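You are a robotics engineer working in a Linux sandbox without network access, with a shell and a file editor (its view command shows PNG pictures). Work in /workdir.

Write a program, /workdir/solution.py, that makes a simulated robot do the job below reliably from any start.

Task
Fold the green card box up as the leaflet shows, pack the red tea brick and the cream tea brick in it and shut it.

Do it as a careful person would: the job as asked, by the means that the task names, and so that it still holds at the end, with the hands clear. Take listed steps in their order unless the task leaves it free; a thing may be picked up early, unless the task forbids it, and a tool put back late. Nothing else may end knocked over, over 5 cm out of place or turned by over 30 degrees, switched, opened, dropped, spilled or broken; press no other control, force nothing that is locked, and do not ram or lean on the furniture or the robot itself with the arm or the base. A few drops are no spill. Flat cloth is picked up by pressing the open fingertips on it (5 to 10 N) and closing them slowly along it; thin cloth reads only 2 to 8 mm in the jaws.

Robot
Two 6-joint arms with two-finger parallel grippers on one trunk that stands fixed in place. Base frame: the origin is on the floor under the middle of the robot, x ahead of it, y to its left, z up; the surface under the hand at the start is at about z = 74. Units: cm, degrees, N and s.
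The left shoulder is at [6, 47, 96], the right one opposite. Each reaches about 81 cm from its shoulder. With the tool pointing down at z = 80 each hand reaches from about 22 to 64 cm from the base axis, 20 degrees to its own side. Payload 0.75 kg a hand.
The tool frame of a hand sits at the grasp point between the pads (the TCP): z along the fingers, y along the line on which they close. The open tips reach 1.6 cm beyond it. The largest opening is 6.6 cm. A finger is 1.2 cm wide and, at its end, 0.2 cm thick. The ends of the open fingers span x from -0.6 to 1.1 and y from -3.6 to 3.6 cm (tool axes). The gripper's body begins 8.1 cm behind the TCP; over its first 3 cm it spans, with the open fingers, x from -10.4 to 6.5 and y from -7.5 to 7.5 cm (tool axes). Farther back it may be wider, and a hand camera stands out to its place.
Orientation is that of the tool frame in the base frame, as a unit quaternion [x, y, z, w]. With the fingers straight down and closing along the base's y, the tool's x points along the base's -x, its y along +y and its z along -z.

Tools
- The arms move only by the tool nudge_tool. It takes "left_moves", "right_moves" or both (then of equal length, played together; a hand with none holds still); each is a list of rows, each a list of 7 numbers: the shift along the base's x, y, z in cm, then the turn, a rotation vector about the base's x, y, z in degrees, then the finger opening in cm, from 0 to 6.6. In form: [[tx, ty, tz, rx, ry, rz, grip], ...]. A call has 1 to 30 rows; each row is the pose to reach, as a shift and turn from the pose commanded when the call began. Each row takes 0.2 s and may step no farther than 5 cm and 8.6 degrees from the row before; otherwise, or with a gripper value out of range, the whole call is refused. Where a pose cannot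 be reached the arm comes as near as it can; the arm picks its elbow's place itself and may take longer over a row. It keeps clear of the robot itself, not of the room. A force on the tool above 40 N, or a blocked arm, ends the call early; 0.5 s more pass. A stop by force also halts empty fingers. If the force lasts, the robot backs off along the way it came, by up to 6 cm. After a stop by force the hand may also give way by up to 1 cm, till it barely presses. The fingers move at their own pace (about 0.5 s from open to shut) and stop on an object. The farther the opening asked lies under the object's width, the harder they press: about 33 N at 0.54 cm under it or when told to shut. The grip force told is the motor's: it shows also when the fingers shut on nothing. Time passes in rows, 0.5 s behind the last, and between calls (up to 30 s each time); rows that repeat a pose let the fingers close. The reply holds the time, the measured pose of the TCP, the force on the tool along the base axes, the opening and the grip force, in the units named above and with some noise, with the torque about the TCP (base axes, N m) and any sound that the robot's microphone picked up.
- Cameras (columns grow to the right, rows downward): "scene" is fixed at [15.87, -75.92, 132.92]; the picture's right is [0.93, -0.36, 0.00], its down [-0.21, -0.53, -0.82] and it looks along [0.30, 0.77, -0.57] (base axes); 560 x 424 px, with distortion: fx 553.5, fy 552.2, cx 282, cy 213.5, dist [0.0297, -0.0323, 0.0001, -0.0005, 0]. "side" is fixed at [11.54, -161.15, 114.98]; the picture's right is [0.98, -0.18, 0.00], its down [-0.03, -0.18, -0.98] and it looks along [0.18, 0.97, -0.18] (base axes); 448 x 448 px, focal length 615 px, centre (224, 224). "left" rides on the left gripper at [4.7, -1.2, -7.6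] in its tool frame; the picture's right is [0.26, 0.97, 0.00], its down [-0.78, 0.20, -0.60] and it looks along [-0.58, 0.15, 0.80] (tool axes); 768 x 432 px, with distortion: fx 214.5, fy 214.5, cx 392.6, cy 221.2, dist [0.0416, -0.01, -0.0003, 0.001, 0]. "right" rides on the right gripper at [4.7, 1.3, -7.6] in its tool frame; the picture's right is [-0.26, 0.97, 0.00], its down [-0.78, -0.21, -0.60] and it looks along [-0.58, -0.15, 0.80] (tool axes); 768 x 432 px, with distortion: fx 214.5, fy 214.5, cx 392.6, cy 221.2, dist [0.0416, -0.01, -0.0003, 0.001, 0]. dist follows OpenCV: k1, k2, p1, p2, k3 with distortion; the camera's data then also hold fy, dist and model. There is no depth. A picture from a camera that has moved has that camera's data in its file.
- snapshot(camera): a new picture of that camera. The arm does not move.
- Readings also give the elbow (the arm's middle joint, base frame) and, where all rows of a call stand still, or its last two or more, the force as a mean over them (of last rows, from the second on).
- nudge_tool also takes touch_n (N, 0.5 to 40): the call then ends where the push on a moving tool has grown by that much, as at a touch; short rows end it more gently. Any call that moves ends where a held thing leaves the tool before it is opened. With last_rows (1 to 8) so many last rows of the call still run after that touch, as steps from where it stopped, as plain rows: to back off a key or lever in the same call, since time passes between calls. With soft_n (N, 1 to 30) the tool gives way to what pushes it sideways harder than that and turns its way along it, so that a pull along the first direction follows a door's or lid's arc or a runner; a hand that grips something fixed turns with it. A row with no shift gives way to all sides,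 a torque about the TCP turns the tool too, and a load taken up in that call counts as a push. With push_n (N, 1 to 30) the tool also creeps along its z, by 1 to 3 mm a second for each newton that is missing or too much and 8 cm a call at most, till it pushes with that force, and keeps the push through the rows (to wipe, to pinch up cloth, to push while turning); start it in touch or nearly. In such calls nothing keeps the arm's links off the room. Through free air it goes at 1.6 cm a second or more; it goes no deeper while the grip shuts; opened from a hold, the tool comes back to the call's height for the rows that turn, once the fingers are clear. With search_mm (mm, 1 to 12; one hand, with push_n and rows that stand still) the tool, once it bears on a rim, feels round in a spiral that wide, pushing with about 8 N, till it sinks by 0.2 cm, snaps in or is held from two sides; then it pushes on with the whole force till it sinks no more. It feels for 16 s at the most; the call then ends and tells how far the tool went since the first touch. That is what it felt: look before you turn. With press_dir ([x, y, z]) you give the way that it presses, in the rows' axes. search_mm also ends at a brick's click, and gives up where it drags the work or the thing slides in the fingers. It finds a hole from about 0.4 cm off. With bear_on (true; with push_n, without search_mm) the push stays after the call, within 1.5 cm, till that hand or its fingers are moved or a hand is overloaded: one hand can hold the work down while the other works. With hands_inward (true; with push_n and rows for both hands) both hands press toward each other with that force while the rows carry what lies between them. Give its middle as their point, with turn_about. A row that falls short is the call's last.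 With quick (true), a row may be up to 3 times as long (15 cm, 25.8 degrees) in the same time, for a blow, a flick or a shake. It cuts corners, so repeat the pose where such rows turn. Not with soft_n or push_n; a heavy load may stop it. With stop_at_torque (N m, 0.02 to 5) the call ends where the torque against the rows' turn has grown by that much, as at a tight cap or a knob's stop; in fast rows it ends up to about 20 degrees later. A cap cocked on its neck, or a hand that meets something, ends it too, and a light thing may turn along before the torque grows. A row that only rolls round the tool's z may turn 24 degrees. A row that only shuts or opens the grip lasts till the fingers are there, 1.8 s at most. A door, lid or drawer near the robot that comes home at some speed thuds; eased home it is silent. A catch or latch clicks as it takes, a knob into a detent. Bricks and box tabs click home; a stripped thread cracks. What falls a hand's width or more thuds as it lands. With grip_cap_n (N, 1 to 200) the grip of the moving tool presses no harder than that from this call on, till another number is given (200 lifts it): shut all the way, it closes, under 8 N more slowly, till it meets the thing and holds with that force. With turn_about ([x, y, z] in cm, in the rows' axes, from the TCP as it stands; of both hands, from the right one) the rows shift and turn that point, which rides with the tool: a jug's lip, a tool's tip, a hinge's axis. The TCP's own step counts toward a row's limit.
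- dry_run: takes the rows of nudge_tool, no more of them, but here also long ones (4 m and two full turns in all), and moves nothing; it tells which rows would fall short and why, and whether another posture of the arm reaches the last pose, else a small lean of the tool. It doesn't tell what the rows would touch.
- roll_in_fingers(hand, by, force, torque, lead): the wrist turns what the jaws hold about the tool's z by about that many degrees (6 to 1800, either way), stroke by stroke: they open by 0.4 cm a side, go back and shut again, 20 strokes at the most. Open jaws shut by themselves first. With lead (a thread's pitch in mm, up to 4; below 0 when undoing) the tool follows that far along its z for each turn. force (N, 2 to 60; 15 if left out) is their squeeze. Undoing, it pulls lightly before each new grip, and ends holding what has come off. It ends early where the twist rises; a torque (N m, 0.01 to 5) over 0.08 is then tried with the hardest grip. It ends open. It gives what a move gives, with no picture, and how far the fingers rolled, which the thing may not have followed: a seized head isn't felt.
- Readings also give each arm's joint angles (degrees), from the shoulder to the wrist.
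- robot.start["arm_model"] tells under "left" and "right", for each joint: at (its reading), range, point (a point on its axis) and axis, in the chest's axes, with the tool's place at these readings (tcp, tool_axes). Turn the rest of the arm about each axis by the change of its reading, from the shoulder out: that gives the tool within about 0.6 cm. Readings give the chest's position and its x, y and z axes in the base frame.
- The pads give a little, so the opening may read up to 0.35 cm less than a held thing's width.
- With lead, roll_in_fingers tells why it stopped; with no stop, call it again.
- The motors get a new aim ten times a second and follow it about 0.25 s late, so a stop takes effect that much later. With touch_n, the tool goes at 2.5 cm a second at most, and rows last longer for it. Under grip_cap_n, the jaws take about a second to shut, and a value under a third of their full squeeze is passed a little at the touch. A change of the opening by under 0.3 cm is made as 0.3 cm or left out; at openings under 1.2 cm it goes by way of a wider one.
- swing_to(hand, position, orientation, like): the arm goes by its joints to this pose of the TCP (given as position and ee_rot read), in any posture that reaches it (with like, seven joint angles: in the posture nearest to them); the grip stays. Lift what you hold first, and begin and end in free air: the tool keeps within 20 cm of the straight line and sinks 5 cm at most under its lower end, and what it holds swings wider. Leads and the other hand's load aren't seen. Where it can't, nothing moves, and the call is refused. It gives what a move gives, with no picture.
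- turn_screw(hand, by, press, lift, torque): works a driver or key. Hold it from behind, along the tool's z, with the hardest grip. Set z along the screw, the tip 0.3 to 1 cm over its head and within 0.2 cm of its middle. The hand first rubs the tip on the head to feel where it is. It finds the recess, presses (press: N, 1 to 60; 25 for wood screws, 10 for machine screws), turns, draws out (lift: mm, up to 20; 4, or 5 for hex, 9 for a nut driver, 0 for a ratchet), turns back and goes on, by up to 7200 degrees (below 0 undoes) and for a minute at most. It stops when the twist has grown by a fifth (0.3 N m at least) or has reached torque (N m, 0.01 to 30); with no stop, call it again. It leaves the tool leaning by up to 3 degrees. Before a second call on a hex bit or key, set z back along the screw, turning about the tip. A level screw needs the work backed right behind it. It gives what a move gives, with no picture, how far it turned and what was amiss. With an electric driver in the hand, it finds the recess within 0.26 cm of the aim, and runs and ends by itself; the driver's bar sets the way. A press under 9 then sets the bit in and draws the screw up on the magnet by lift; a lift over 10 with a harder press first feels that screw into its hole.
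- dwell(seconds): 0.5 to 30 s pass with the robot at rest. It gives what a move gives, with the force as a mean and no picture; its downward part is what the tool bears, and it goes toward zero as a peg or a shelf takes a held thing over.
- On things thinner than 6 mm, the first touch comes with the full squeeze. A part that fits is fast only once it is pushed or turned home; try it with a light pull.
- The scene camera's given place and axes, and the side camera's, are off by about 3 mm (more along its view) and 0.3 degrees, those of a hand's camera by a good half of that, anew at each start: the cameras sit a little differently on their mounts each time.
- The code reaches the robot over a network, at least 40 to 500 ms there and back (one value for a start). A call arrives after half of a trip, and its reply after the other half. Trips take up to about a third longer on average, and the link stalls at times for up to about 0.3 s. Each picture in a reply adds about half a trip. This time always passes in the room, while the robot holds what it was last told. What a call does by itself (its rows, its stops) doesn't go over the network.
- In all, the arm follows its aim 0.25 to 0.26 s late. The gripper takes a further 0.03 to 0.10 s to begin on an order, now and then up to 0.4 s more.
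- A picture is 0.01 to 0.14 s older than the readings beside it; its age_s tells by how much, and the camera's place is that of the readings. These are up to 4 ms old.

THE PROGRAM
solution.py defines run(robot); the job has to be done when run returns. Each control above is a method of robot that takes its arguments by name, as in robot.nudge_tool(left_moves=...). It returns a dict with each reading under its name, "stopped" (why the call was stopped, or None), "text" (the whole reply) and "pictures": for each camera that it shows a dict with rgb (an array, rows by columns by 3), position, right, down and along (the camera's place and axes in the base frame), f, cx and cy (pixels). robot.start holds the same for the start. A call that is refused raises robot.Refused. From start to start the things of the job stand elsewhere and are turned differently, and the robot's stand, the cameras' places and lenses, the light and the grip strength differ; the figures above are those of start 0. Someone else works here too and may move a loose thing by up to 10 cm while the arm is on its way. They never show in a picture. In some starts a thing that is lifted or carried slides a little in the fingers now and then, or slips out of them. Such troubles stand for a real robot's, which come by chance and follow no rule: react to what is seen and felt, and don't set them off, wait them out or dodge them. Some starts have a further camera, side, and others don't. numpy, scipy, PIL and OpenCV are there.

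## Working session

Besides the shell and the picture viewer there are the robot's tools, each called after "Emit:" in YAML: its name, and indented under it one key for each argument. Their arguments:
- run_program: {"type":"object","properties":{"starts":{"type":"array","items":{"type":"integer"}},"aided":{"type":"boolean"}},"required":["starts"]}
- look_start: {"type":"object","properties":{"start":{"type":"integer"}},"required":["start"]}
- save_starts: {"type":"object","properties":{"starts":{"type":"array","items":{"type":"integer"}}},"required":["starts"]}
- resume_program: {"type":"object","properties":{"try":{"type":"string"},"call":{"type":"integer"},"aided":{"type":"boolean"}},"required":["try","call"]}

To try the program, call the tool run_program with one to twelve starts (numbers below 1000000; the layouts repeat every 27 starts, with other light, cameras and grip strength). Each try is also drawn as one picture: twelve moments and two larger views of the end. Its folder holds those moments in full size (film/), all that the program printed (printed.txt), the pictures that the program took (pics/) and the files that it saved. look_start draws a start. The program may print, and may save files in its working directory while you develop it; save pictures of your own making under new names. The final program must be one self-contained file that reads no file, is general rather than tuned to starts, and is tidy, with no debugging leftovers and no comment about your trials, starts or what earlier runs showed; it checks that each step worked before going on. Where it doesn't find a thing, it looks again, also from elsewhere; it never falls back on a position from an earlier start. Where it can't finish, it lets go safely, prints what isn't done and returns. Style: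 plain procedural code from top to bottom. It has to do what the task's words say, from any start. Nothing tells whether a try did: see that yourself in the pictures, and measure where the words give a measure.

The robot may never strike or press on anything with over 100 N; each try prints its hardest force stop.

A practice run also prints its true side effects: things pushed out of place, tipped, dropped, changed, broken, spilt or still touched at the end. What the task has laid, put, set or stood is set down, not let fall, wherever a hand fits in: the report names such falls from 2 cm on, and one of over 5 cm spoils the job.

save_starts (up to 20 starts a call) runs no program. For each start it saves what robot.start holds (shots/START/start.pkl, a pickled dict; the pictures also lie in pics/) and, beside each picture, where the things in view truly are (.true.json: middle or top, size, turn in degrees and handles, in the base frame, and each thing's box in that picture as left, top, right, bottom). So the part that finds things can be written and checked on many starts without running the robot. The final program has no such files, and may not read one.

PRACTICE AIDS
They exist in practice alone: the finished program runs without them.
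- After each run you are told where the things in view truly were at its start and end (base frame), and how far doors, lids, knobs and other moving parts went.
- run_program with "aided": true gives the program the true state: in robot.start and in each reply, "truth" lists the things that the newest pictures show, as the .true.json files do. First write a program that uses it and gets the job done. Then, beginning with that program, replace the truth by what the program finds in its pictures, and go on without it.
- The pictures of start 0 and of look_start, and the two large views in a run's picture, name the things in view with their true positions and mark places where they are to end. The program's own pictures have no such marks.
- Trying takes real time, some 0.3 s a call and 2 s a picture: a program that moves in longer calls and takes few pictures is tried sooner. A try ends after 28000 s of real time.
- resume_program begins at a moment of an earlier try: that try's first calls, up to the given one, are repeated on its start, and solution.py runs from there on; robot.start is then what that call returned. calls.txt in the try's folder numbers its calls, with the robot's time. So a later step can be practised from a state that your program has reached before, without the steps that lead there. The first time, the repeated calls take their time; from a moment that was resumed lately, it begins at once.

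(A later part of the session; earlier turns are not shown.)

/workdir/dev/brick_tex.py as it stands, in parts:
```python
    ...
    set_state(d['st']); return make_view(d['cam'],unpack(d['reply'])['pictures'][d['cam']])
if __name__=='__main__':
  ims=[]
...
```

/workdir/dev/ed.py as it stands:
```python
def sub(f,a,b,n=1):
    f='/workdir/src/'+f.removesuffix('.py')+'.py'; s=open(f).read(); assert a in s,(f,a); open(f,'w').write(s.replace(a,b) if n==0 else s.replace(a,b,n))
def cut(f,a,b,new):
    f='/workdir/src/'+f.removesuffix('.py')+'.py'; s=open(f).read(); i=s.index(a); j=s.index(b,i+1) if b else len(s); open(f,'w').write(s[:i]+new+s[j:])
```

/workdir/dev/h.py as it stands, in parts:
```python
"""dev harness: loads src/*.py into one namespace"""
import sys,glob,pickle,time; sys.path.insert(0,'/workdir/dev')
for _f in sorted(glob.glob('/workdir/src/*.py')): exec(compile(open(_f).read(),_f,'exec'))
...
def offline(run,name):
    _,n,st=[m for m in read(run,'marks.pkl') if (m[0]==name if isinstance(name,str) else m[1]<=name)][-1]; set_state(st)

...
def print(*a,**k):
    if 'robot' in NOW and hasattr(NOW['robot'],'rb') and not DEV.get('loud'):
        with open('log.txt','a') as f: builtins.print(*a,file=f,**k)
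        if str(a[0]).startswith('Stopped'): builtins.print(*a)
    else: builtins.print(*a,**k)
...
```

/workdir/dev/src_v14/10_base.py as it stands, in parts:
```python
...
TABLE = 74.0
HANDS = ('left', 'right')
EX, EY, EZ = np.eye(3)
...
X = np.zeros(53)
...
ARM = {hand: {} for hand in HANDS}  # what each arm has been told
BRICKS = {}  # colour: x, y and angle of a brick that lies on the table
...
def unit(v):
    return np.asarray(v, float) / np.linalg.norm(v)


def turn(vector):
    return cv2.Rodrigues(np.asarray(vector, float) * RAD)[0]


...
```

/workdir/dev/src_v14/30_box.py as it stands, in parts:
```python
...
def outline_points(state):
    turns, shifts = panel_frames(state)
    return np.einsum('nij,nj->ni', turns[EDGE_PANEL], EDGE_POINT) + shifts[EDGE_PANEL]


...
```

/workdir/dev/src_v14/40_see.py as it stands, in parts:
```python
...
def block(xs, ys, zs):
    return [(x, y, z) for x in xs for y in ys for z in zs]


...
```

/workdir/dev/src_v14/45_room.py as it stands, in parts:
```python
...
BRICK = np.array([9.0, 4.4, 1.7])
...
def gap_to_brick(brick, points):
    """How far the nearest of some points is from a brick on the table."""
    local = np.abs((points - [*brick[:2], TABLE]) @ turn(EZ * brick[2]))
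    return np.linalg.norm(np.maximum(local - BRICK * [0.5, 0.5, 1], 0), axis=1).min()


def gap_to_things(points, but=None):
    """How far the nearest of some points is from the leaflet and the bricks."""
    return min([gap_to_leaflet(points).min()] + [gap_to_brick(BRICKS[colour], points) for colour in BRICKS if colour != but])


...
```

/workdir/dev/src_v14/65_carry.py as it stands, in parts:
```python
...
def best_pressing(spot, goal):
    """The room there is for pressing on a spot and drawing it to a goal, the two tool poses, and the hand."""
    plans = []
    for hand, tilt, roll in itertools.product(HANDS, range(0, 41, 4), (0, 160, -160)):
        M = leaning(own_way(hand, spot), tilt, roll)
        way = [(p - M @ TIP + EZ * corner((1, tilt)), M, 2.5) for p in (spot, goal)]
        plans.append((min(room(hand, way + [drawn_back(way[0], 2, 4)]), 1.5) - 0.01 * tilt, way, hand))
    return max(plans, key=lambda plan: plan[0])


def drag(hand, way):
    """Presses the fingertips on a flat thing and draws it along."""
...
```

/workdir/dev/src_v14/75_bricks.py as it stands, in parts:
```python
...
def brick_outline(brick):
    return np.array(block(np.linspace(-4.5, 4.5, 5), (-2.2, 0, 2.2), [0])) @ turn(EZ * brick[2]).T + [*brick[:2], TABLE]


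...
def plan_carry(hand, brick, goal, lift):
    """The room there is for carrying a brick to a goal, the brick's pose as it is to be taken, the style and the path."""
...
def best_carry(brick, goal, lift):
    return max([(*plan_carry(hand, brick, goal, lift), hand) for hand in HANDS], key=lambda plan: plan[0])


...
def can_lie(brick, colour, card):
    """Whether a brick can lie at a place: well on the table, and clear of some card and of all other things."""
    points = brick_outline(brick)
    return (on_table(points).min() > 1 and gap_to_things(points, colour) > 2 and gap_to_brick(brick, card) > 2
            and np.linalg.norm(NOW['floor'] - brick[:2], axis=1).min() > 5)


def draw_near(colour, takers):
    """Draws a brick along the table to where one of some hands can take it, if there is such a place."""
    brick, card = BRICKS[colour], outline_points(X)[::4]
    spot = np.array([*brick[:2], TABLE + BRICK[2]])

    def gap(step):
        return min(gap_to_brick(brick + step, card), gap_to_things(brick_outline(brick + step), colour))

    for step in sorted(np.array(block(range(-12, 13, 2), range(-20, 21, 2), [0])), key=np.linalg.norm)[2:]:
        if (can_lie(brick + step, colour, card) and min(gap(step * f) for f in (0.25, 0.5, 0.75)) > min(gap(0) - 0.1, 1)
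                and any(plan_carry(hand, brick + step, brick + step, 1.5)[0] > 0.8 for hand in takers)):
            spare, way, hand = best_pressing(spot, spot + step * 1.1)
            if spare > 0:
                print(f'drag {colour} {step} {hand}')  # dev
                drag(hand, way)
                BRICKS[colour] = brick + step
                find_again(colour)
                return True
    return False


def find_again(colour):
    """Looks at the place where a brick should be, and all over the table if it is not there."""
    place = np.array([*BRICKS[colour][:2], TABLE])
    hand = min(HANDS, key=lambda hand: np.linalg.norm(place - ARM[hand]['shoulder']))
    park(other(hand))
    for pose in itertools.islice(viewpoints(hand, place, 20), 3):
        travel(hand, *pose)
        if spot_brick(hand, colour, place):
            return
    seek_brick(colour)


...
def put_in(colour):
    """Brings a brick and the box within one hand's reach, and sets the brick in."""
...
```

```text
truly, parts that move: green card box left front ear turns from 90 (shut) to 0 (open) degrees: -0 at the start, -9.2 to 142.1 on the way, 89.5 at the end; green card box right side turns from 90 (shut) to 0 (open) degrees: 0 at the start, 0 to 137.6 on the way, 89.6 at the end; green card box right back ear turns from 90 (shut) to 0 (open) degrees: 0 at the start, -6.8 to 147.7 on the way, 89.3 at the end; green card box right front ear turns from 90 (shut) to 0 (open) degrees: -0 at the start, -6.8 to 146.6 on the way, 89.5 at the end; green card box left side turns from 90 (shut) to 0 (open) degrees: 0 at the start, 0 to 138.7 on the way, 89.6 at the end; green card box back wall turns from 90 (shut) to 0 (open) degrees: -0 at the start, -0.7 to 90.7 on the way, 87.1 at the end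; green card box inner wall turns from 90 (shut) to 0 (open) degrees: 0 at the start, 0 to 103.1 on the way, 91.9 at the end; green card box wall top turns from 90 (shut) to 0 (open) degrees: -0 at the start, -0.3 to 103.8 on the way, 87.1 at the end

start 264: the program ran to its end; ended at 1726 s after 696 calls; force stops 0; side effects: none; picture: runs/102_start264/film.png
truly, at the start (base frame, cm): green card box middle [37.3, 22.4, 74.1], turned 22.0 degrees; tea brick middle [50.6, 2.3, 74.8], turned -117.0 degrees; green card box inside top [37.3, 22.5, 74.3], turned 22.0 degrees; tea brick middle [42.0, -4.5, 74.8], turned 135.0 degrees; green card box back wall middle [33.9, 30.7, 74.1], turned to -0.0 degrees (shut 90.0, open 0.0); green card box right back ear middle [42.9, 34.3, 74.1], turned to 0.0 degrees (shut 90.0, open 0.0); green card box right side middle [46.3, 26.0, 74.1], turned to 0.0 degrees (shut 90.0, open 0.0); green card box left front ear middle [31.8, 10.2, 74.1], turned to -0.0 degrees (shut 90.0, open 0.0); green card box inner wall middle [42.5, 9.7, 74.1], turned to 0.0 degrees (shut 90.0, open 0.0); green card box left back ear middle [25.0, 26.9, 74.1], turned to 0.0 degrees (shut 90.0, open 0.0); green card box lid middle [30.7, 38.5, 74.1], turned to 0.0 degrees (shut 90.0, open 0.0); green card box left side middle [28.3, 18.7, 74.1], turned to 0.0 degrees (shut 90.0, open 0.0); green card box front wall middle [40.7, 14.1, 74.1], turned to -0.0 degrees (shut 90.0, open 0.0); green card box right lid wing middle [38.7, 42.0, 74.1], turned to 0.0 degrees (shut 90.0, open 0.0); green card box wall top middle [41.6, 11.8, 74.1], turned to -0.0 degrees (shut 90.0, open 0.0); green card box right front ear middle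 [49.8, 17.6, 74.1], turned to -0.0 degrees (shut 90.0, open 0.0)
truly, at the end (base frame, cm): green card box middle [43.7, 6.8, 74.1], turned 19.0 degrees; tea brick middle [42.2, 10.4, 75.1], turned -161.0 degrees; green card box inside top [43.7, 6.9, 74.3], turned 19.0 degrees; tea brick middle [44.1, 5.1, 75.1], turned 19.0 degrees; green card box left back ear middle [36.5, 11.3, 76.2], turned to 89.3 degrees (shut 90.0, open 0.0); green card box back wall middle [41.4, 13.4, 76.2], turned to 87.0 degrees (shut 90.0, open 0.0); green card box right back ear middle [46.6, 14.8, 76.2], turned to 89.3 degrees (shut 90.0, open 0.0); box leaflet middle [56.5, 48.4, 87.3], turned -50.0 degrees; green card box lid middle [43.5, 7.4, 78.1], turned to 94.4 degrees (shut 90.0, open 0.0); green card box left lid wing middle [36.8, 4.9, 76.5], turned to 91.1 degrees (shut 90.0, open 0.0); green card box left side middle [36.5, 4.3, 76.2], turned to 89.6 degrees (shut 90.0, open 0.0); green card box right lid wing middle [50.3, 9.6, 76.6], turned to 92.7 degrees (shut 90.0, open 0.0); green card box right side middle [51.0, 9.3, 76.2], turned to 89.6 degrees (shut 90.0, open 0.0); green card box left front ear middle [41.1, -1.1, 76.2], turned to 89.5 degrees (shut 90.0, open 0.0); green card box wall top middle [45.9, 0.5, 78.3], turned to 84.8 degrees (shut 90.0, open 0.0); green card box lid flap middle [45.6, 1.3, 76.3], turned to 85.0 degrees (shut 90.0, open 0.0)
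truly, parts that move: green card box back wall turns from 90 (shut) to 0 (open) degrees: -0 at the start, -1.1 to 90.7 on the way, 87 at the end; green card box right back ear turns from 90 (shut) to 0 (open) degrees: 0 at the start, -1.4 to 147 on the way, 89.3 at the end; green card box right side turns from 90 (shut) to 0 (open) degrees: 0 at the start, 0 to 134.9 on the way, 89.6 at the end; green card box left front ear turns from 90 (shut) to 0 (open) degrees: -0 at the start, -6.3 to 144.6 on the way, 89.5 at the end; green card box inner wall turns from 90 (shut) to 0 (open) degrees: 0 at the start, 0 to 102.9 on the way, 94.2 at the end; green card box left back ear turns from 90 (shut) to 0 (open) degrees: 0 at the start, -6.3 to 146.5 on the way, 89.3 at the end; green card box lid turns from 90 (shut) to 0 (open) degrees: 0 at the start, -9.1 to 94.4 on the way, 94.4 at the end; green card box left side turns from 90 (shut) to 0 (open) degrees: 0 at the start, 0 to 137.3 on the way, 89.6 at the end
Looking again: the brick is not in the jaws.

start 269: the program ran to its end; ended at 1581 s after 604 calls; force stops 0; side effects: none; picture: runs/102_start269/film.png
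truly, at the start (base frame, cm): green card box middle [34.7, 14.0, 74.1], turned 62.0 degrees; tea brick middle [53.5, -14.7, 74.8], turned 51.0 degrees; green card box inside top [34.5, 14.0, 74.3], turned 62.0 degrees; tea brick middle [62.1, 17.1, 74.8], turned 142.0 degrees; green card box right back ear middle [31.5, 26.7, 74.1], turned to 0.0 degrees (shut 90.0, open 0.0); green card box right side middle [39.3, 22.5, 74.1], turned to 0.0 degrees (shut 90.0, open 0.0); green card box right lid wing middle [23.3, 30.1, 74.1], turned to 0.0 degrees (shut 90.0, open 0.0); green card box back wall middle [26.8, 18.2, 74.1], turned to -0.0 degrees (shut 90.0, open 0.0); green card box right front ear middle [47.4, 18.1, 74.1], turned to -0.0 degrees (shut 90.0, open 0.0); box leaflet middle [61.1, 42.6, 87.3], turned -53.0 degrees; green card box lid middle [19.4, 22.3, 74.1], turned to 0.0 degrees (shut 90.0, open 0.0); green card box front wall middle [42.6, 9.7, 74.1], turned to -0.0 degrees (shut 90.0, open 0.0); green card box wall top middle [44.7, 8.5, 74.1], turned to 0.0 degrees (shut 90.0, open 0.0); green card box inner wall middle [46.8, 7.4, 74.1], turned to 0.0 degrees (shut 90.0, open 0.0); green card box lid flap middle [12.3, 26.1, 74.1], turned to 0.0 degrees (shut 90.0, open 0.0); green card box left back ear middle [22.3, 9.7, 74.1], turned to 0.0 degrees (shut 90.0, open 0.0)
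truly, at the end (base frame, cm): green card box middle [43.7, 4.4, 74.1], turned 27.0 degrees; tea brick middle [41.8, 7.7, 75.1], turned 26.0 degrees; green card box inside top [43.6, 4.6, 74.3], turned 27.0 degrees; tea brick middle [44.8, 2.8, 75.1], turned -154.0 degrees; green card box back wall middle [40.5, 10.7, 76.2], turned to 86.8 degrees (shut 90.0, open 0.0); green card box left back ear middle [35.9, 7.9, 76.2], turned to 89.3 degrees (shut 90.0, open 0.0); green card box right back ear middle [45.4, 12.7, 76.2], turned to 89.3 degrees (shut 90.0, open 0.0); green card box lid middle [43.3, 5.1, 78.4], turned to 92.1 degrees (shut 90.0, open 0.0); box leaflet middle [61.1, 42.6, 87.3], turned -53.0 degrees; green card box left lid wing middle [37.1, 1.6, 76.8], turned to 91.1 degrees (shut 90.0, open 0.0); green card box left front ear middle [42.1, -3.8, 76.2], turned to 89.5 degrees (shut 90.0, open 0.0); green card box right lid wing middle [49.8, 8.0, 76.8], turned to 91.6 degrees (shut 90.0, open 0.0); green card box left side middle [36.8, 0.9, 76.2], turned to 89.6 degrees (shut 90.0, open 0.0); green card box right side middle [50.5, 7.9, 76.2], turned to 89.6 degrees (shut 90.0, open 0.0); green card box wall top middle [46.6, -1.5, 78.3], turned to 88.1 degrees (shut 90.0, open 0.0); green card box front wall middle [46.8, -1.8, 76.2], turned to 89.3 degrees (shut 90.0, open 0.0)
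truly, parts that move: green card box right back ear turns from 90 (shut) to 0 (open) degrees: 0 at the start, -9.8 to 147.3 on the way, 89.3 at the end; green card box right side turns from 90 (shut) to 0 (open) degrees: 0 at the start, 0 to 139 on the way, 89.6 at the end; green card box right lid wing turns from 90 (shut) to 0 (open) degrees: 0 at the start, 0 to 154.6 on the way, 91.6 at the end; green card box back wall turns from 90 (shut) to 0 (open) degrees: -0 at the start, -0.7 to 90.9 on the way, 86.8 at the end; green card box right front ear turns from 90 (shut) to 0 (open) degrees: -0 at the start, -9.8 to 144.9 on the way, 89.5 at the end; green card box lid turns from 90 (shut) to 0 (open) degrees: 0 at the start, -7 to 92.8 on the way, 92.1 at the end; green card box front wall turns from 90 (shut) to 0 (open) degrees: -0 at the start, -2 to 91.2 on the way, 89.3 at the end; green card box wall top turns from 90 (shut) to 0 (open) degrees: 0 at the start, -0.2 to 106.1 on the way, 88.1 at the end
Looking again: the brick is not in the jaws.

start 265: the program ran to its end; ended at 1527 s after 655 calls; force stops 0; side effects: none; picture: runs/102_start265/film.png
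truly, at the start (base frame, cm): green card box middle [45.1, 0.4, 74.1], turned 15.0 degrees; tea brick middle [37.4, -23.5, 74.8], turned 120.0 degrees; green card box inside top [45.1, 0.5, 74.3], turned 15.0 degrees; tea brick middle [65.0, -18.9, 74.8], turned -94.0 degrees; green card box left back ear middle [33.5, 6.5, 74.1], turned to 0.0 degrees (shut 90.0, open 0.0); green card box left lid wing middle [32.1, 15.2, 74.1], turned to 0.0 degrees (shut 90.0, open 0.0); green card box left side middle [35.8, -2.1, 74.1], turned to 0.0 degrees (shut 90.0, open 0.0); green card box back wall middle [42.8, 9.1, 74.1], turned to -0.0 degrees (shut 90.0, open 0.0); green card box lid middle [40.6, 17.2, 74.1], turned to 0.0 degrees (shut 90.0, open 0.0); green card box left front ear middle [38.1, -10.9, 74.1], turned to -0.0 degrees (shut 90.0, open 0.0); green card box inner wall middle [48.7, -12.9, 74.1], turned to 0.0 degrees (shut 90.0, open 0.0); green card box wall top middle [48.1, -10.6, 74.1], turned to -0.0 degrees (shut 90.0, open 0.0); green card box lid flap middle [38.6, 24.9, 74.1], turned to 0.0 degrees (shut 90.0, open 0.0); green card box front wall middle [47.5, -8.3, 74.1], turned to -0.0 degrees (shut 90.0, open 0.0); green card box right lid wing middle [49.0, 19.7, 74.1], turned to 0.0 degrees (shut 90.0, open 0.0); green card box right back ear middle [52.2, 11.5, 74.1], turned to 0.0 degrees (shut 90.0, open 0.0)
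truly, at the end (base frame, cm): green card box middle [45.5, 8.7, 74.1], turned 19.0 degrees; tea brick middle [44.6, 12.6, 75.1], turned -161.0 degrees; green card box inside top [45.5, 8.8, 74.3], turned 19.0 degrees; tea brick middle [46.0, 6.9, 75.1], turned -161.0 degrees; green card box left back ear middle [38.3, 13.2, 76.2], turned to 89.3 degrees (shut 90.0, open 0.0); green card box back wall middle [43.2, 15.3, 76.2], turned to 86.9 degrees (shut 90.0, open 0.0); green card box right back ear middle [48.4, 16.7, 76.2], turned to 89.3 degrees (shut 90.0, open 0.0); green card box lid middle [45.3, 9.4, 78.2], turned to 93.3 degrees (shut 90.0, open 0.0); green card box left lid wing middle [38.5, 6.8, 76.7], turned to 89.6 degrees (shut 90.0, open 0.0); green card box left side middle [38.3, 6.2, 76.2], turned to 89.6 degrees (shut 90.0, open 0.0); green card box right lid wing middle [52.1, 11.4, 76.7], turned to 91.7 degrees (shut 90.0, open 0.0); green card box right side middle [52.8, 11.2, 76.2], turned to 89.6 degrees (shut 90.0, open 0.0); green card box wall top middle [47.7, 2.4, 78.3], turned to 89.3 degrees (shut 90.0, open 0.0); green card box lid flap middle [47.4, 3.2, 76.6], turned to 86.0 degrees (shut 90.0, open 0.0); green card box left front ear middle [42.8, 0.8, 76.2], turned to 89.5 degrees (shut 90.0, open 0.0); green card box inner wall middle [47.5, 2.8, 76.2], turned to 89.7 degrees (shut 90.0, open 0.0)
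truly, parts that move: green card box left back ear turns from 90 (shut) to 0 (open) degrees: 0 at the start, -6.5 to 146.4 on the way, 89.3 at the end; green card box left lid wing turns from 90 (shut) to 0 (open) degrees: 0 at the start, 0 to 150.9 on the way, 89.6 at the end; green card box left side turns from 90 (shut) to 0 (open) degrees: 0 at the start, 0 to 137.4 on the way, 89.6 at the end; green card box back wall turns from 90 (shut) to 0 (open) degrees: -0 at the start, -0.9 to 90.6 on the way, 86.9 at the end; green card box lid turns from 90 (shut) to 0 (open) degrees: 0 at the start, -8.6 to 94.3 on the way, 93.3 at the end; green card box left front ear turns from 90 (shut) to 0 (open) degrees: -0 at the start, -6.6 to 139.1 on the way, 89.5 at the end; green card box inner wall turns from 90 (shut) to 0 (open) degrees: 0 at the start, 0 to 107.2 on the way, 89.7 at the end; green card box wall top turns from 90 (shut) to 0 (open) degrees: -0 at the start, -0.3 to 110.5 on the way, 89.3 at the end

start 266: the program ran to its end; ended at 1460 s after 643 calls; force stops 0; side effects: none; picture: runs/102_start266/film.png
truly, at the start (base frame, cm): green card box middle [47.3, 8.8, 74.1], turned 8.0 degrees; tea brick middle [47.0, -35.0, 74.8], turned 3.0 degrees; green card box inside top [47.3, 9.0, 74.3], turned 8.0 degrees; tea brick middle [45.0, -24.3, 74.8], turned 150.0 degrees; green card box left back ear middle [36.4, 16.2, 74.1], turned to 0.0 degrees (shut 90.0, open 0.0); green card box left side middle [37.7, 7.4, 74.1], turned to 0.0 degrees (shut 90.0, open 0.0); green card box left lid wing middle [36.1, 25.0, 74.1], turned to 0.0 degrees (shut 90.0, open 0.0); green card box back wall middle [46.0, 17.7, 74.1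], turned to -0.0 degrees (shut 90.0, open 0.0); green card box left front ear middle [39.0, -1.6, 74.1], turned to -0.0 degrees (shut 90.0, open 0.0); green card box lid middle [44.8, 26.0, 74.1], turned to 0.0 degrees (shut 90.0, open 0.0); green card box front wall middle [48.6, -0.1, 74.1], turned to -0.0 degrees (shut 90.0, open 0.0); green card box wall top middle [48.9, -2.4, 74.1], turned to -0.0 degrees (shut 90.0, open 0.0); green card box right back ear middle [55.6, 19.0, 74.1], turned to 0.0 degrees (shut 90.0, open 0.0); green card box lid flap middle [43.6, 34.0, 74.1], turned to 0.0 degrees (shut 90.0, open 0.0); green card box inner wall middle [49.3, -4.8, 74.1], turned to 0.0 degrees (shut 90.0, open 0.0); green card box right side middle [56.9, 10.2, 74.1], turned to 0.0 degrees (shut 90.0, open 0.0)
truly, at the end (base frame, cm): green card box middle [43.8, 8.4, 74.1], turned 18.0 degrees; tea brick middle [42.2, 12.1, 75.1], turned 17.0 degrees; green card box inside top [43.7, 8.6, 74.3], turned 18.0 degrees; tea brick middle [43.9, 6.5, 75.1], turned 18.0 degrees; green card box left back ear middle [36.6, 13.0, 76.2], turned to 89.3 degrees (shut 90.0, open 0.0); green card box back wall middle [41.6, 15.1, 76.2], turned to 87.0 degrees (shut 90.0, open 0.0); green card box right back ear middle [46.8, 16.3, 76.2], turned to 89.3 degrees (shut 90.0, open 0.0); green card box lid middle [43.5, 9.1, 78.2], turned to 93.9 degrees (shut 90.0, open 0.0); green card box left lid wing middle [36.8, 6.6, 76.6], turned to 90.7 degrees (shut 90.0, open 0.0); green card box left side middle [36.5, 6.0, 76.2], turned to 89.6 degrees (shut 90.0, open 0.0); green card box right lid wing middle [50.4, 11.1, 76.6], turned to 90.9 degrees (shut 90.0, open 0.0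); green card box right side middle [51.0, 10.8, 76.2], turned to 89.6 degrees (shut 90.0, open 0.0); green card box wall top middle [45.8, 2.1, 78.3], turned to 88.1 degrees (shut 90.0, open 0.0); green card box lid flap middle [45.6, 2.9, 76.4], turned to 85.5 degrees (shut 90.0, open 0.0); green card box left front ear middle [41.0, 0.5, 76.2], turned to 89.5 degrees (shut 90.0, open 0.0); green card box inner wall middle [45.7, 2.5, 76.3], turned to 90.9 degrees (shut 90.0, open 0.0)
truly, parts that move: green card box left back ear turns from 90 (shut) to 0 (open) degrees: 0 at the start, -8.2 to 146.8 on the way, 89.3 at the end; green card box left side turns from 90 (shut) to 0 (open) degrees: 0 at the start, 0 to 138.2 on the way, 89.6 at the end; green card box left lid wing turns from 90 (shut) to 0 (open) degrees: 0 at the start, 0 to 152.8 on the way, 90.7 at the end; green card box back wall turns from 90 (shut) to 0 (open) degrees: -0 at the start, -0.6 to 90.6 on the way, 87 at the end; green card box left front ear turns from 90 (shut) to 0 (open) degrees: -0 at the start, -8.2 to 145.6 on the way, 89.5 at the end; green card box lid turns from 90 (shut) to 0 (open) degrees: 0 at the start, -8.1 to 94.6 on the way, 93.9 at the end; green card box front wall turns from 90 (shut) to 0 (open) degrees: -0 at the start, -2.8 to 90.8 on the way, 89.3 at the end; green card box wall top turns from 90 (shut) to 0 (open) degrees: -0 at the start, -0.2 to 105.7 on the way, 88.1 at the end
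Looking again: the brick is not in the jaws.

start 259: the program ran to its end; ended at 1450 s after 660 calls; force stops 0; side effects: none; picture: runs/102_start259/film.png
truly, at the start (base frame, cm): green card box middle [39.8, 9.2, 74.1], turned -157.0 degrees; tea brick middle [33.9, -22.6, 74.8], turned -88.0 degrees; green card box inside top [39.9, 9.1, 74.3], turned -157.0 degrees; tea brick middle [60.5, -26.6, 74.8], turned -47.0 degrees; green card box right side middle [30.9, 5.4, 74.1], turned to 0.0 degrees (shut 90.0, open 0.0); green card box right back ear middle [34.4, -2.8, 74.1], turned to 0.0 degrees (shut 90.0, open 0.0); green card box back wall middle [43.4, 1.0, 74.1], turned to -0.0 degrees (shut 90.0, open 0.0); green card box right front ear middle [27.3, 13.8, 74.1], turned to -0.0 degrees (shut 90.0, open 0.0); green card box front wall middle [36.3, 17.5, 74.1], turned to -0.0 degrees (shut 90.0, open 0.0); green card box wall top middle [35.3, 19.7, 74.1], turned to -0.0 degrees (shut 90.0, open 0.0); green card box right lid wing middle [38.8, -10.5, 74.1], turned to 0.0 degrees (shut 90.0, open 0.0); green card box left side middle [48.8, 13.0, 74.1], turned to 0.0 degrees (shut 90.0, open 0.0); green card box lid middle [46.7, -6.8, 74.1], turned to 0.0 degrees (shut 90.0, open 0.0); green card box inner wall middle [34.4, 21.8, 74.1], turned to 0.0 degrees (shut 90.0, open 0.0); green card box left back ear middle [52.2, 4.9, 74.1], turned to 0.0 degrees (shut 90.0, open 0.0); green card box left front ear middle [45.1, 21.4, 74.1], turned to -0.0 degrees (shut 90.0, open 0.0)
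truly, at the end (base frame, cm): green card box middle [44.1, 5.9, 74.1], turned 21.0 degrees; tea brick middle [42.7, 9.6, 75.1], turned -159.0 degrees; green card box inside top [44.0, 6.1, 74.3], turned 21.0 degrees; tea brick middle [44.7, 4.3, 75.1], turned 21.0 degrees; green card box left back ear middle [36.7, 10.2, 76.2], turned to 89.3 degrees (shut 90.0, open 0.0); green card box back wall middle [41.6, 12.5, 76.2], turned to 86.8 degrees (shut 90.0, open 0.0); green card box right back ear middle [46.7, 14.0, 76.2], turned to 89.3 degrees (shut 90.0, open 0.0); green card box lid middle [43.8, 6.6, 78.4], turned to 92.1 degrees (shut 90.0, open 0.0); green card box left lid wing middle [37.2, 3.8, 76.8], turned to 91.0 degrees (shut 90.0, open 0.0); green card box left side middle [36.9, 3.2, 76.2], turned to 89.6 degrees (shut 90.0, open 0.0); green card box right lid wing middle [50.6, 8.9, 76.8], turned to 92.4 degrees (shut 90.0, open 0.0); green card box left front ear middle [41.7, -2.1, 76.2], turned to 89.5 degrees (shut 90.0, open 0.0); green card box right side middle [51.2, 8.6, 76.2], turned to 89.6 degrees (shut 90.0, open 0.0); green card box wall top middle [46.4, -0.3, 78.3], turned to 87.8 degrees (shut 90.0, open 0.0); green card box lid flap middle [46.1, 0.5, 76.9], turned to 87.0 degrees (shut 90.0, open 0.0); green card box front wall middle [46.6, -0.6, 76.2], turned to 89.3 degrees (shut 90.0, open 0.0)
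truly, parts that move: green card box right side turns from 90 (shut) to 0 (open) degrees: 0 at the start, 0 to 141.1 on the way, 89.6 at the end; green card box right back ear turns from 90 (shut) to 0 (open) degrees: 0 at the start, -14.3 to 147.4 on the way, 89.3 at the end; green card box back wall turns from 90 (shut) to 0 (open) degrees: -0 at the start, -0.8 to 90.6 on the way, 86.8 at the end; green card box right front ear turns from 90 (shut) to 0 (open) degrees: -0 at the start, -14.3 to 145.9 on the way, 89.5 at the end; green card box front wall turns from 90 (shut) to 0 (open) degrees: -0 at the start, -1.5 to 90.8 on the way, 89.3 at the end; green card box wall top turns from 90 (shut) to 0 (open) degrees: -0 at the start, -0.2 to 107 on the way, 87.8 at the end; green card box right lid wing turns from 90 (shut) to 0 (open) degrees: 0 at the start, -0.3 to 155.7 on the way, 92.4 at the end; green card box left side turns from 90 (shut) to 0 (open) degrees: 0 at the start, 0 to 136.9 on the way, 89.6 at the end

start 245: the program ran to its end; ended at 1586 s after 684 calls; force stops 0; side effects: none; picture: runs/102_start245/film.png
truly, at the start (base frame, cm): green card box middle [48.4, 7.5, 74.1], turned 147.0 degrees; tea brick middle [39.5, -33.4, 74.8], turned 170.0 degrees; green card box inside top [48.3, 7.3, 74.3], turned 147.0 degrees; tea brick middle [60.9, -26.8, 74.8], turned -7.0 degrees; green card box left lid wing middle [46.0, -12.1, 74.1], turned to 0.0 degrees (shut 90.0, open 0.0); green card box lid flap middle [34.4, -13.8, 74.1], turned to 0.0 degrees (shut 90.0, open 0.0); green card box lid middle [38.8, -7.1, 74.1], turned to 0.0 degrees (shut 90.0, open 0.0); green card box left back ear middle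 [51.6, -5.3, 74.1], turned to 0.0 degrees (shut 90.0, open 0.0); green card box right back ear middle [35.4, 5.4, 74.1], turned to 0.0 degrees (shut 90.0, open 0.0); green card box right lid wing middle [31.4, -2.5, 74.1], turned to 0.0 degrees (shut 90.0, open 0.0); green card box back wall middle [43.5, 0.0, 74.1], turned to -0.0 degrees (shut 90.0, open 0.0); green card box right side middle [40.3, 12.8, 74.1], turned to 0.0 degrees (shut 90.0, open 0.0); green card box left side middle [56.5, 2.1, 74.1], turned to 0.0 degrees (shut 90.0, open 0.0); green card box right front ear middle [45.3, 20.4, 74.1], turned to -0.0 degrees (shut 90.0, open 0.0); green card box front wall middle [53.3, 15.0, 74.1], turned to -0.0 degrees (shut 90.0, open 0.0); green card box wall top middle [54.7, 17.0, 74.1], turned to -0.0 degrees (shut 90.0, open 0.0)
truly, at the end (base frame, cm): green card box middle [43.9, 6.0, 74.1], turned 20.0 degrees; tea brick middle [42.7, 9.7, 75.1], turned -162.0 degrees; green card box inside top [43.8, 6.2, 74.3], turned 20.0 degrees; tea brick middle [44.7, 4.4, 75.1], turned 19.0 degrees; green card box left back ear middle [36.6, 10.4, 76.2], turned to 89.4 degrees (shut 90.0, open 0.0); green card box back wall middle [41.5, 12.6, 76.2], turned to 87.1 degrees (shut 90.0, open 0.0); green card box right back ear middle [46.6, 14.0, 76.2], turned to 89.4 degrees (shut 90.0, open 0.0); green card box lid middle [43.6, 6.7, 77.9], turned to 95.7 degrees (shut 90.0, open 0.0); green card box left lid wing middle [36.9, 4.1, 76.4], turned to 91.6 degrees (shut 90.0, open 0.0); green card box left side middle [36.6, 3.4, 76.2], turned to 89.7 degrees (shut 90.0, open 0.0); green card box right lid wing middle [50.4, 8.9, 76.4], turned to 92.9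 degrees (shut 90.0, open 0.0); green card box right side middle [51.1, 8.6, 76.2], turned to 89.7 degrees (shut 90.0, open 0.0); green card box left front ear middle [41.3, -1.9, 76.2], turned to 89.5 degrees (shut 90.0, open 0.0); green card box wall top middle [46.1, -0.2, 78.3], turned to 86.2 degrees (shut 90.0, open 0.0); green card box front wall middle [46.2, -0.5, 76.2], turned to 89.3 degrees (shut 90.0, open 0.0); green card box lid flap middle [45.8, 0.6, 76.0], turned to 83.8 degrees (shut 90.0, open 0.0)
truly, parts that move: green card box left lid wing turns from 90 (shut) to 0 (open) degrees: 0 at the start, -0.4 to 153.8 on the way, 91.6 at the end; green card box lid flap turns from 90 (shut) to 0 (open) degrees: 0 at the start, -50.4 to 124 on the way, 83.8 at the end; green card box lid turns from 90 (shut) to 0 (open) degrees: 0 at the start, -7.4 to 95.7 on the way, 95.7 at the end; green card box left back ear turns from 90 (shut) to 0 (open) degrees: 0 at the start, -13.2 to 146.6 on the way, 89.4 at the end; green card box right back ear turns from 90 (shut) to 0 (open) degrees: 0 at the start, -8 to 147.3 on the way, 89.4 at the end; green card box right lid wing turns from 90 (shut) to 0 (open) degrees: 0 at the start, 0 to 156.4 on the way, 92.9 at the end; green card box back wall turns from 90 (shut) to 0 (open) degrees: -0 at the start, -0.7 to 90.6 on the way, 87.1 at the end; green card box right side turns from 90 (shut) to 0 (open) degrees: 0 at the start, 0 to 138.1 on the way, 89.7 at the end

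start 248: the program ran to its end; ended at 1329 s after 544 calls; force stops 0; side effects: none; picture: runs/102_start248/film.png
truly, at the start (base frame, cm): green card box middle [46.3, 6.6, 74.1], turned 148.0 degrees; tea brick middle [40.4, -23.4, 74.8], turned -140.0 degrees; green card box inside top [46.2, 6.4, 74.3], turned 148.0 degrees; tea brick middle [64.1, -20.6, 74.8], turned -9.0 degrees; green card box right side middle [38.1, 11.7, 74.1], turned to 0.0 degrees (shut 90.0, open 0.0); green card box right back ear middle [33.4, 4.2, 74.1], turned to 0.0 degrees (shut 90.0, open 0.0); green card box back wall middle [41.6, -1.0, 74.1], turned to -0.0 degrees (shut 90.0, open 0.0); green card box right front ear middle [43.0, 19.5, 74.1], turned to -0.0 degrees (shut 90.0, open 0.0); green card box right lid wing middle [29.6, -3.8, 74.1], turned to 0.0 degrees (shut 90.0, open 0.0); green card box front wall middle [51.1, 14.2, 74.1], turned to -0.0 degrees (shut 90.0, open 0.0); green card box lid middle [37.1, -8.2, 74.1], turned to 0.0 degrees (shut 90.0, open 0.0); green card box wall top middle [52.4, 16.2, 74.1], turned to -0.0 degrees (shut 90.0, open 0.0); green card box lid flap middle [32.8, -15.0, 74.1], turned to 0.0 degrees (shut 90.0, open 0.0); green card box inner wall middle [53.6, 18.2, 74.1], turned to 0.0 degrees (shut 90.0, open 0.0); green card box left side middle [54.6, 1.4, 74.1], turned to 0.0 degrees (shut 90.0, open 0.0); green card box left back ear middle [49.8, -6.1, 74.1], turned to 0.0 degrees (shut 90.0, open 0.0)
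truly, at the end (base frame, cm): green card box middle [43.6, 2.6, 74.1], turned 39.0 degrees; tea brick middle [41.7, 4.7, 75.1], turned -142.0 degrees; green card box inside top [43.5, 2.7, 74.3], turned 39.0 degrees; tea brick middle [72.1, -22.5, 74.8], turned -9.0 degrees; green card box lid flap middle [31.4, 17.7, 86.7], turned to 60.8 degrees (shut 90.0, open 0.0); green card box right lid wing middle [40.3, 18.0, 82.3], turned to 91.5 degrees (shut 90.0, open 0.0); green card box lid middle [34.3, 14.2, 81.0], turned to 0.9 degrees (shut 90.0, open 0.0); green card box left lid wing middle [29.2, 9.1, 82.3], turned to 92.6 degrees (shut 90.0, open 0.0); green card box right back ear middle [43.6, 11.2, 76.2], turned to 87.0 degrees (shut 90.0, open 0.0); green card box back wall middle [38.3, 9.2, 75.5], turned to 40.0 degrees (shut 90.0, open 0.0); green card box left back ear middle [35.2, 4.4, 76.2], turned to 86.8 degrees (shut 90.0, open 0.0); green card box left front ear middle [43.8, -5.8, 76.2], turned to 89.5 degrees (shut 90.0, open 0.0); green card box left side middle [37.6, -2.2, 76.2], turned to 88.9 degrees (shut 90.0, open 0.0); green card box right side middle [49.6, 7.4, 76.2], turned to 88.9 degrees (shut 90.0, open 0.0); green card box wall top middle [47.8, -2.6, 78.3], turned to 87.7 degrees (shut 90.0, open 0.0); green card box front wall middle [48.0, -2.8, 76.2], turned to 89.3 degrees (shut 90.0, open 0.0)
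truly, parts that move: green card box right side turns from 90 (shut) to 0 (open) degrees: 0 at the start, 0 to 141.4 on the way, 88.9 at the end; green card box right back ear turns from 90 (shut) to 0 (open) degrees: 0 at the start, -14.8 to 146.7 on the way, 87 at the end; green card box back wall turns from 90 (shut) to 0 (open) degrees: -0 at the start, -1 to 90.6 on the way, 40 at the end; green card box right front ear turns from 90 (shut) to 0 (open) degrees: -0 at the start, -14.8 to 145.7 on the way, 89.5 at the end; green card box right lid wing turns from 90 (shut) to 0 (open) degrees: 0 at the start, 0 to 153.1 on the way, 91.5 at the end; green card box front wall turns from 90 (shut) to 0 (open) degrees: -0 at the start, -1.8 to 90.9 on the way, 89.3 at the end; green card box lid turns from 90 (shut) to 0 (open) degrees: 0 at the start, -4.3 to 13.5 on the way, 0.9 at the end; green card box wall top turns from 90 (shut) to 0 (open) degrees: -0 at the start, -0.2 to 104.3 on the way, 87.7 at the end
Looking again: the brick is not in the jaws.
Stopped: there is no place for the box where the hands have room. Not done: pack the cream brick, shut the lid.

start 252: the program ran to its end; ended at 1539 s after 705 calls; force stops 1, the hardest at 40 N; side effects: none; picture: runs/102_start252/film.png
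truly, at the start (base frame, cm): green card box middle [48.8, -1.7, 74.1], turned 16.0 degrees; tea brick middle [33.7, -26.9, 74.8], turned -141.0 degrees; green card box inside top [48.7, -1.6, 74.3], turned 16.0 degrees; tea brick middle [56.2, -23.4, 74.8], turned -65.0 degrees; green card box left back ear middle [37.1, 4.2, 74.1], turned to 0.0 degrees (shut 90.0, open 0.0); green card box left lid wing middle [35.6, 12.9, 74.1], turned to 0.0 degrees (shut 90.0, open 0.0); green card box left side middle [39.4, -4.4, 74.1], turned to 0.0 degrees (shut 90.0, open 0.0); green card box back wall middle [46.4, 6.9, 74.1], turned to -0.0 degrees (shut 90.0, open 0.0); green card box lid middle [44.1, 15.0, 74.1], turned to 0.0 degrees (shut 90.0, open 0.0); green card box left front ear middle [41.9, -13.2, 74.1], turned to -0.0 degrees (shut 90.0, open 0.0); green card box lid flap middle [41.9, 22.7, 74.1], turned to 0.0 degrees (shut 90.0, open 0.0); green card box right back ear middle [55.7, 9.5, 74.1], turned to 0.0 degrees (shut 90.0, open 0.0); green card box front wall middle [51.2, -10.4, 74.1], turned to -0.0 degrees (shut 90.0, open 0.0); green card box right lid wing middle [52.4, 17.6, 74.1], turned to 0.0 degrees (shut 90.0, open 0.0); green card box right side middle [58.1, 0.9, 74.1], turned to 0.0 degrees (shut 90.0, open 0.0); green card box wall top middle [51.9, -12.7, 74.1], turned to -0.0 degrees (shut 90.0, open 0.0)
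truly, at the end (base frame, cm): green card box middle [43.4, 6.4, 74.1], turned 18.0 degrees; tea brick middle [42.0, 10.0, 75.1], turned 17.0 degrees; green card box inside top [43.4, 6.5, 74.3], turned 18.0 degrees; tea brick middle [43.6, 4.6, 75.1], turned 18.0 degrees; green card box left back ear middle [36.3, 10.9, 76.2], turned to 89.3 degrees (shut 90.0, open 0.0); green card box back wall middle [41.2, 13.0, 76.2], turned to 86.9 degrees (shut 90.0, open 0.0); green card box right back ear middle [46.4, 14.3, 76.2], turned to 89.3 degrees (shut 90.0, open 0.0); green card box lid middle [43.2, 7.0, 78.3], turned to 92.6 degrees (shut 90.0, open 0.0); green card box left lid wing middle [36.5, 4.5, 76.8], turned to 91.0 degrees (shut 90.0, open 0.0); green card box left side middle [36.2, 3.9, 76.2], turned to 89.6 degrees (shut 90.0, open 0.0); green card box right lid wing middle [50.1, 9.0, 76.8], turned to 92.8 degrees (shut 90.0, open 0.0); green card box right side middle [50.7, 8.8, 76.2], turned to 89.6 degrees (shut 90.0, open 0.0); green card box left front ear middle [40.7, -1.5, 76.2], turned to 89.5 degrees (shut 90.0, open 0.0); green card box wall top middle [45.5, 0.1, 78.3], turned to 84.4 degrees (shut 90.0, open 0.0); green card box lid flap middle [45.3, 0.9, 76.8], turned to 86.7 degrees (shut 90.0, open 0.0); green card box inner wall middle [45.4, 0.5, 76.3], turned to 94.6 degrees (shut 90.0, open 0.0)
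truly, parts that move: green card box left back ear turns from 90 (shut) to 0 (open) degrees: 0 at the start, -7.6 to 146.8 on the way, 89.3 at the end; green card box left lid wing turns from 90 (shut) to 0 (open) degrees: 0 at the start, 0 to 152.9 on the way, 91 at the end; green card box left side turns from 90 (shut) to 0 (open) degrees: 0 at the start, 0 to 137.9 on the way, 89.6 at the end; green card box back wall turns from 90 (shut) to 0 (open) degrees: -0 at the start, -1.1 to 90.6 on the way, 86.9 at the end; green card box lid turns from 90 (shut) to 0 (open) degrees: 0 at the start, -7.7 to 93.4 on the way, 92.6 at the end; green card box left front ear turns from 90 (shut) to 0 (open) degrees: -0 at the start, -7.6 to 144 on the way, 89.5 at the end; green card box lid flap turns from 90 (shut) to 0 (open) degrees: 0 at the start, -57 to 126 on the way, 86.7 at the end; green card box right back ear turns from 90 (shut) to 0 (open) degrees: 0 at the start, -5.6 to 147 on the way, 89.3 at the end
Looking again: stopped in row 7 (right hand): the force on the tool passed its limit at 40 N (the readings are from after the stop); the commanded pose is now the measured one.

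start 256: the program ran to its end; ended at 1619 s after 659 calls; force stops 0; side effects: none; picture: runs/102_start256/film.png
truly, at the start (base frame, cm): green card box middle [40.8, 4.6, 74.1], turned 5.0 degrees; tea brick middle [28.0, -24.4, 74.8], turned -153.0 degrees; green card box inside top [40.8, 4.8, 74.3], turned 5.0 degrees; tea brick middle [41.2, -28.7, 74.8], turned 58.0 degrees; green card box left side middle [31.1, 3.7, 74.1], turned to 0.0 degrees (shut 90.0, open 0.0); green card box left back ear middle [30.3, 12.6, 74.1], turned to 0.0 degrees (shut 90.0, open 0.0); green card box left front ear middle [32.0, -5.4, 74.1], turned to -0.0 degrees (shut 90.0, open 0.0); green card box back wall middle [39.9, 13.5, 74.1], turned to -0.0 degrees (shut 90.0, open 0.0); green card box front wall middle [41.7, -4.3, 74.1], turned to -0.0 degrees (shut 90.0, open 0.0); green card box wall top middle [41.9, -6.7, 74.1], turned to -0.0 degrees (shut 90.0, open 0.0); green card box inner wall middle [42.1, -9.0, 74.1], turned to 0.0 degrees (shut 90.0, open 0.0); green card box right side middle [50.5, 5.5, 74.1], turned to 0.0 degrees (shut 90.0, open 0.0); green card box left lid wing middle [30.4, 21.4, 74.1], turned to 0.0 degrees (shut 90.0, open 0.0); green card box right back ear middle [49.6, 14.4, 74.1], turned to 0.0 degrees (shut 90.0, open 0.0); green card box lid middle [39.1, 22.0, 74.1], turned to 0.0 degrees (shut 90.0, open 0.0); green card box right front ear middle [51.3, -3.6, 74.1], turned to -0.0 degrees (shut 90.0, open 0.0)
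truly, at the end (base frame, cm): green card box middle [42.8, 7.0, 74.1], turned 19.0 degrees; tea brick middle [41.7, 10.7, 75.1], turned 16.0 degrees; green card box inside top [42.8, 7.2, 74.3], turned 19.0 degrees; tea brick middle [43.5, 5.4, 75.1], turned -162.0 degrees; green card box left back ear middle [35.7, 11.6, 76.2], turned to 89.3 degrees (shut 90.0, open 0.0); green card box back wall middle [40.6, 13.6, 76.2], turned to 87.0 degrees (shut 90.0, open 0.0); green card box right back ear middle [45.8, 14.9, 76.2], turned to 89.3 degrees (shut 90.0, open 0.0); green card box lid middle [42.6, 7.7, 78.1], turned to 94.3 degrees (shut 90.0, open 0.0); green card box left lid wing middle [35.9, 5.2, 76.6], turned to 90.3 degrees (shut 90.0, open 0.0); green card box left side middle [35.6, 4.6, 76.2], turned to 89.6 degrees (shut 90.0, open 0.0); green card box right lid wing middle [49.5, 9.7, 76.6], turned to 91.4 degrees (shut 90.0, open 0.0); green card box right side middle [50.1, 9.4, 76.2], turned to 89.6 degrees (shut 90.0, open 0.0); green card box left front ear middle [40.1, -0.9, 76.2], turned to 89.5 degrees (shut 90.0, open 0.0); green card box wall top middle [44.9, 0.7, 78.3], turned to 88.8 degrees (shut 90.0, open 0.0); green card box lid flap middle [44.7, 1.5, 76.3], turned to 85.1 degrees (shut 90.0, open 0.0); green card box inner wall middle [44.8, 1.1, 76.2], turned to 90.2 degrees (shut 90.0, open 0.0)
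truly, parts that move: green card box left side turns from 90 (shut) to 0 (open) degrees: 0 at the start, 0 to 139.3 on the way, 89.6 at the end; green card box left back ear turns from 90 (shut) to 0 (open) degrees: 0 at the start, -10.5 to 146.3 on the way, 89.3 at the end; green card box left front ear turns from 90 (shut) to 0 (open) degrees: -0 at the start, -10.5 to 142.7 on the way, 89.5 at the end; green card box back wall turns from 90 (shut) to 0 (open) degrees: -0 at the start, -1 to 90.7 on the way, 87 at the end; green card box front wall turns from 90 (shut) to 0 (open) degrees: -0 at the start, -1.6 to 91.3 on the way, 89.3 at the end; green card box wall top turns from 90 (shut) to 0 (open) degrees: -0 at the start, -0.2 to 100.2 on the way, 88.8 at the end; green card box inner wall turns from 90 (shut) to 0 (open) degrees: 0 at the start, -3.4 to 104.6 on the way, 90.2 at the end; green card box right side turns from 90 (shut) to 0 (open) degrees: 0 at the start, 0 to 138.1 on the way, 89.6 at the end
```

```bash
cd /workdir && nproc && cat > dev/t22.py <<'EOF'
import sys,glob,re; sys.path.insert(0,'/workdir/dev')
import h
from h import *
from multiprocessing import Pool
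LOG=[]
class Done(Exception): pass
def carry(colour,goal,lift,under): LOG.append('carry %.1f %s'%(best_carry(BRICKS[colour],goal,lift)[0],best_carry(BRICKS[colour],goal,lift)[2])); raise Done
def slide(goal): LOG.append('slide'); X[:3]=goal
h.carry=carry; h.slide=slide; h.drag=lambda hand,way:LOG.append('drag%.0f@%.0f'%(np.linalg.norm(way[1][0]-way[0][0]),np.degrees(np.arccos(-way[0][1][2,2])))); h.find_again=lambda c:None; h.park=lambda *a:None; h.look=lambda *a:None
h.print=lambda *a,**k:None
def one(b):
    offline('101_219','pack the cream brick'); BRICKS['cream']=np.array(b,float); LOG.clear(); t0=time.time()
    r=best_carry(BRICKS['cream'],BRICKS['cream'],1.5)[0]
    try:
        for k in range(5): h.put_in('cream')
        res='LOOP'
    except Done: res='ok'
    except GiveUp: res='FAIL'
    return f"{b} {r:.1f} {res} {' '.join(LOG)} {time.time()-t0:.0f}s"
if __name__=='__main__':
    cases=eval(sys.argv[1])
    with Pool(8) as p:
        for l in p.imap(one,cases):
            if sys.argv[2:] and ' ok ' in l and float(l.split()[-1][:-1])<25: continue
            sys.stdout.write(l+'\n'); sys.stdout.flush()
EOF
OMP_NUM_THREADS=1 OPENBLAS_NUM_THREADS=1 timeout 560 python3 dev/t22.py "[(72.1,-22.5,-9)]+[(x,-21,a) for x in (68,72,75) for a in (-10,20,60,110)]"
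```

```text
2
(72.1, -22.5, -9) -4.2 ok drag6@40 carry 0.9 (1, 25, 0) 17s
(68, -21, -10) 0.0 ok drag3@28 carry 1.1 (1, 25, 0) 8s
(68, -21, 20) 0.8 ok carry 0.8 (-1, 32, 0) 5s
(68, -21, 60) -0.9 ok drag4@28 carry 1.1 (-1, 25, 0) 11s
(68, -21, 110) -7.1 ok drag11@28 carry 1.0 (-1, 18, 8) 36s
(72, -21, -10) -6.1 ok drag8@40 carry 1.1 (1, 25, 0) 25s
(72, -21, 20) -1.9 ok drag6@40 carry 1.1 (-1, 25, 0) 17s
(72, -21, 60) -7.1 ok drag9@40 carry 1.0 (-1, 18, 8) 27s
(72, -21, 110) -7.1 ok drag22@40 carry 1.1 (-1, 18, 0) 74s
(75, -21, -10) -7.1 FAIL  543s
(75, -21, 20) -7.1 FAIL  548s
```

```bash
cd /workdir && pkill -f t22.py; cat > /tmp/e.py <<'EOF'
import sys; sys.path.insert(0,'/workdir/dev')
from ed import *
sub('65_carry',"itertools.product(HANDS, range(0, 41, 4), (0, 160, -160))","itertools.product(HANDS, range(0, 57, 4), (0, 160, -160))")
f='75_bricks'
cut(f,'def draw_near(','def find_again(','''def pressing_spot(brick):
    """Where to press on a brick to draw it: in its middle, or toward its near end if it lies far out."""
    spot = np.array([*brick[:2], TABLE + BRICK[2]])
    back = min((ARM[hand]['shoulder'] - spot for hand in HANDS), key=np.linalg.norm)[:2]
    inward = unit([*back, 0]) @ turn(EZ * brick[2]) * max(np.linalg.norm(back) - 69, 0)
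    return spot + turn(EZ * brick[2]) @ np.clip(inward, (-2.8, -0.8, 0), (2.8, 0.8, 0))


def draw_near(colour, takers):
    """Draws a brick along the table to where one of some hands can take it, if there is such a place."""
    brick, card, spot = BRICKS[colour], outline_points(X)[::4], pressing_spot(BRICKS[colour])

    def gap(step):
        return min(gap_to_brick(brick + step, card), gap_to_things(brick_outline(brick + step), colour))

    for step in sorted(np.array(block(range(-16, 13, 2), range(-20, 21, 2), [0])), key=np.linalg.norm)[2:]:
        if can_lie(brick + step, colour, card) and min(gap(step * f) for f in (0.25, 0.5, 0.75)) > min(gap(0) - 0.1, 1):
            spare, way, hand = best_pressing(spot, spot + step * 1.1)
            if spare > 0 and any(plan_carry(taker, brick + step, brick + step, 1.5)[0] > 0.8 for taker in takers):
                print(f'drag {colour} {step} {hand}')  # dev
                drag(hand, way)
                BRICKS[colour] = brick + step
                find_again(colour)
                return True
    return False


''')
EOF
python3 /tmp/e.py; sed -i 's/Pool(8)/Pool(2)/; s/^def one(b):/def arrange(need,usual,leeway=np.inf):\n    if need()<0 and not h.in_reach("cream"): raise GiveUp\n    _arr(need,usual,leeway)\n_arr=h.arrange; h.arrange=arrange\ndef one(b):/' dev/t22.py; OMP_NUM_THREADS=1 OPENBLAS_NUM_THREADS=1 timeout 560 python3 dev/t22.py "[(73,-22.5,-9)]+[(x,-21,a) for x in (72,75,77) for a in (-10,20,60,110)]+[(70,y,a) for y in (-35,-5,10,22) for a in (0,90)]"
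```

```text
(73, -22.5, -9) -6.3 ok drag7@36 carry 1.1 (1, 25, 0) 5s
(72, -21, -10) -6.1 ok drag7@36 carry 1.1 (1, 25, 0) 5s
(72, -21, 20) -1.9 ok drag6@36 carry 1.1 (-1, 25, 0) 4s
(72, -21, 60) -7.1 ok drag8@36 carry 1.0 (-1, 18, 8) 5s
(72, -21, 110) -7.1 ok drag19@44 carry 1.3 (1, 18, 0) 18s
(75, -21, -10) -7.1 ok drag18@40 carry 1.1 (1, 25, 0) 12s
(75, -21, 20) -7.1 ok drag15@40 carry 1.1 (1, 25, 0) 9s
(75, -21, 60) -7.1 ok drag18@40 carry 1.1 (-1, 25, 0) 11s
(75, -21, 110) -7.1 FAIL  7s
(77, -21, -10) -7.1 FAIL  6s
(77, -21, 20) -7.1 FAIL  6s
(77, -21, 60) -7.1 FAIL  6s
(77, -21, 110) -7.1 FAIL  6s
(70, -35, 0) 1.1 ok carry 1.1 (1, 25, 0) 1s
(70, -35, 90) -7.1 ok drag9@20 carry 1.3 (-1, 18, 0) 9s
(70, -5, 0) -7.1 FAIL  4s
(70, -5, 90) -7.1 FAIL  4s
(70, 10, 0) -7.1 FAIL  2s
(70, 10, 90) -7.1 FAIL  3s
(70, 22, 0) -6.8 FAIL  3s
(70, 22, 90) -8.1 FAIL  4s
```

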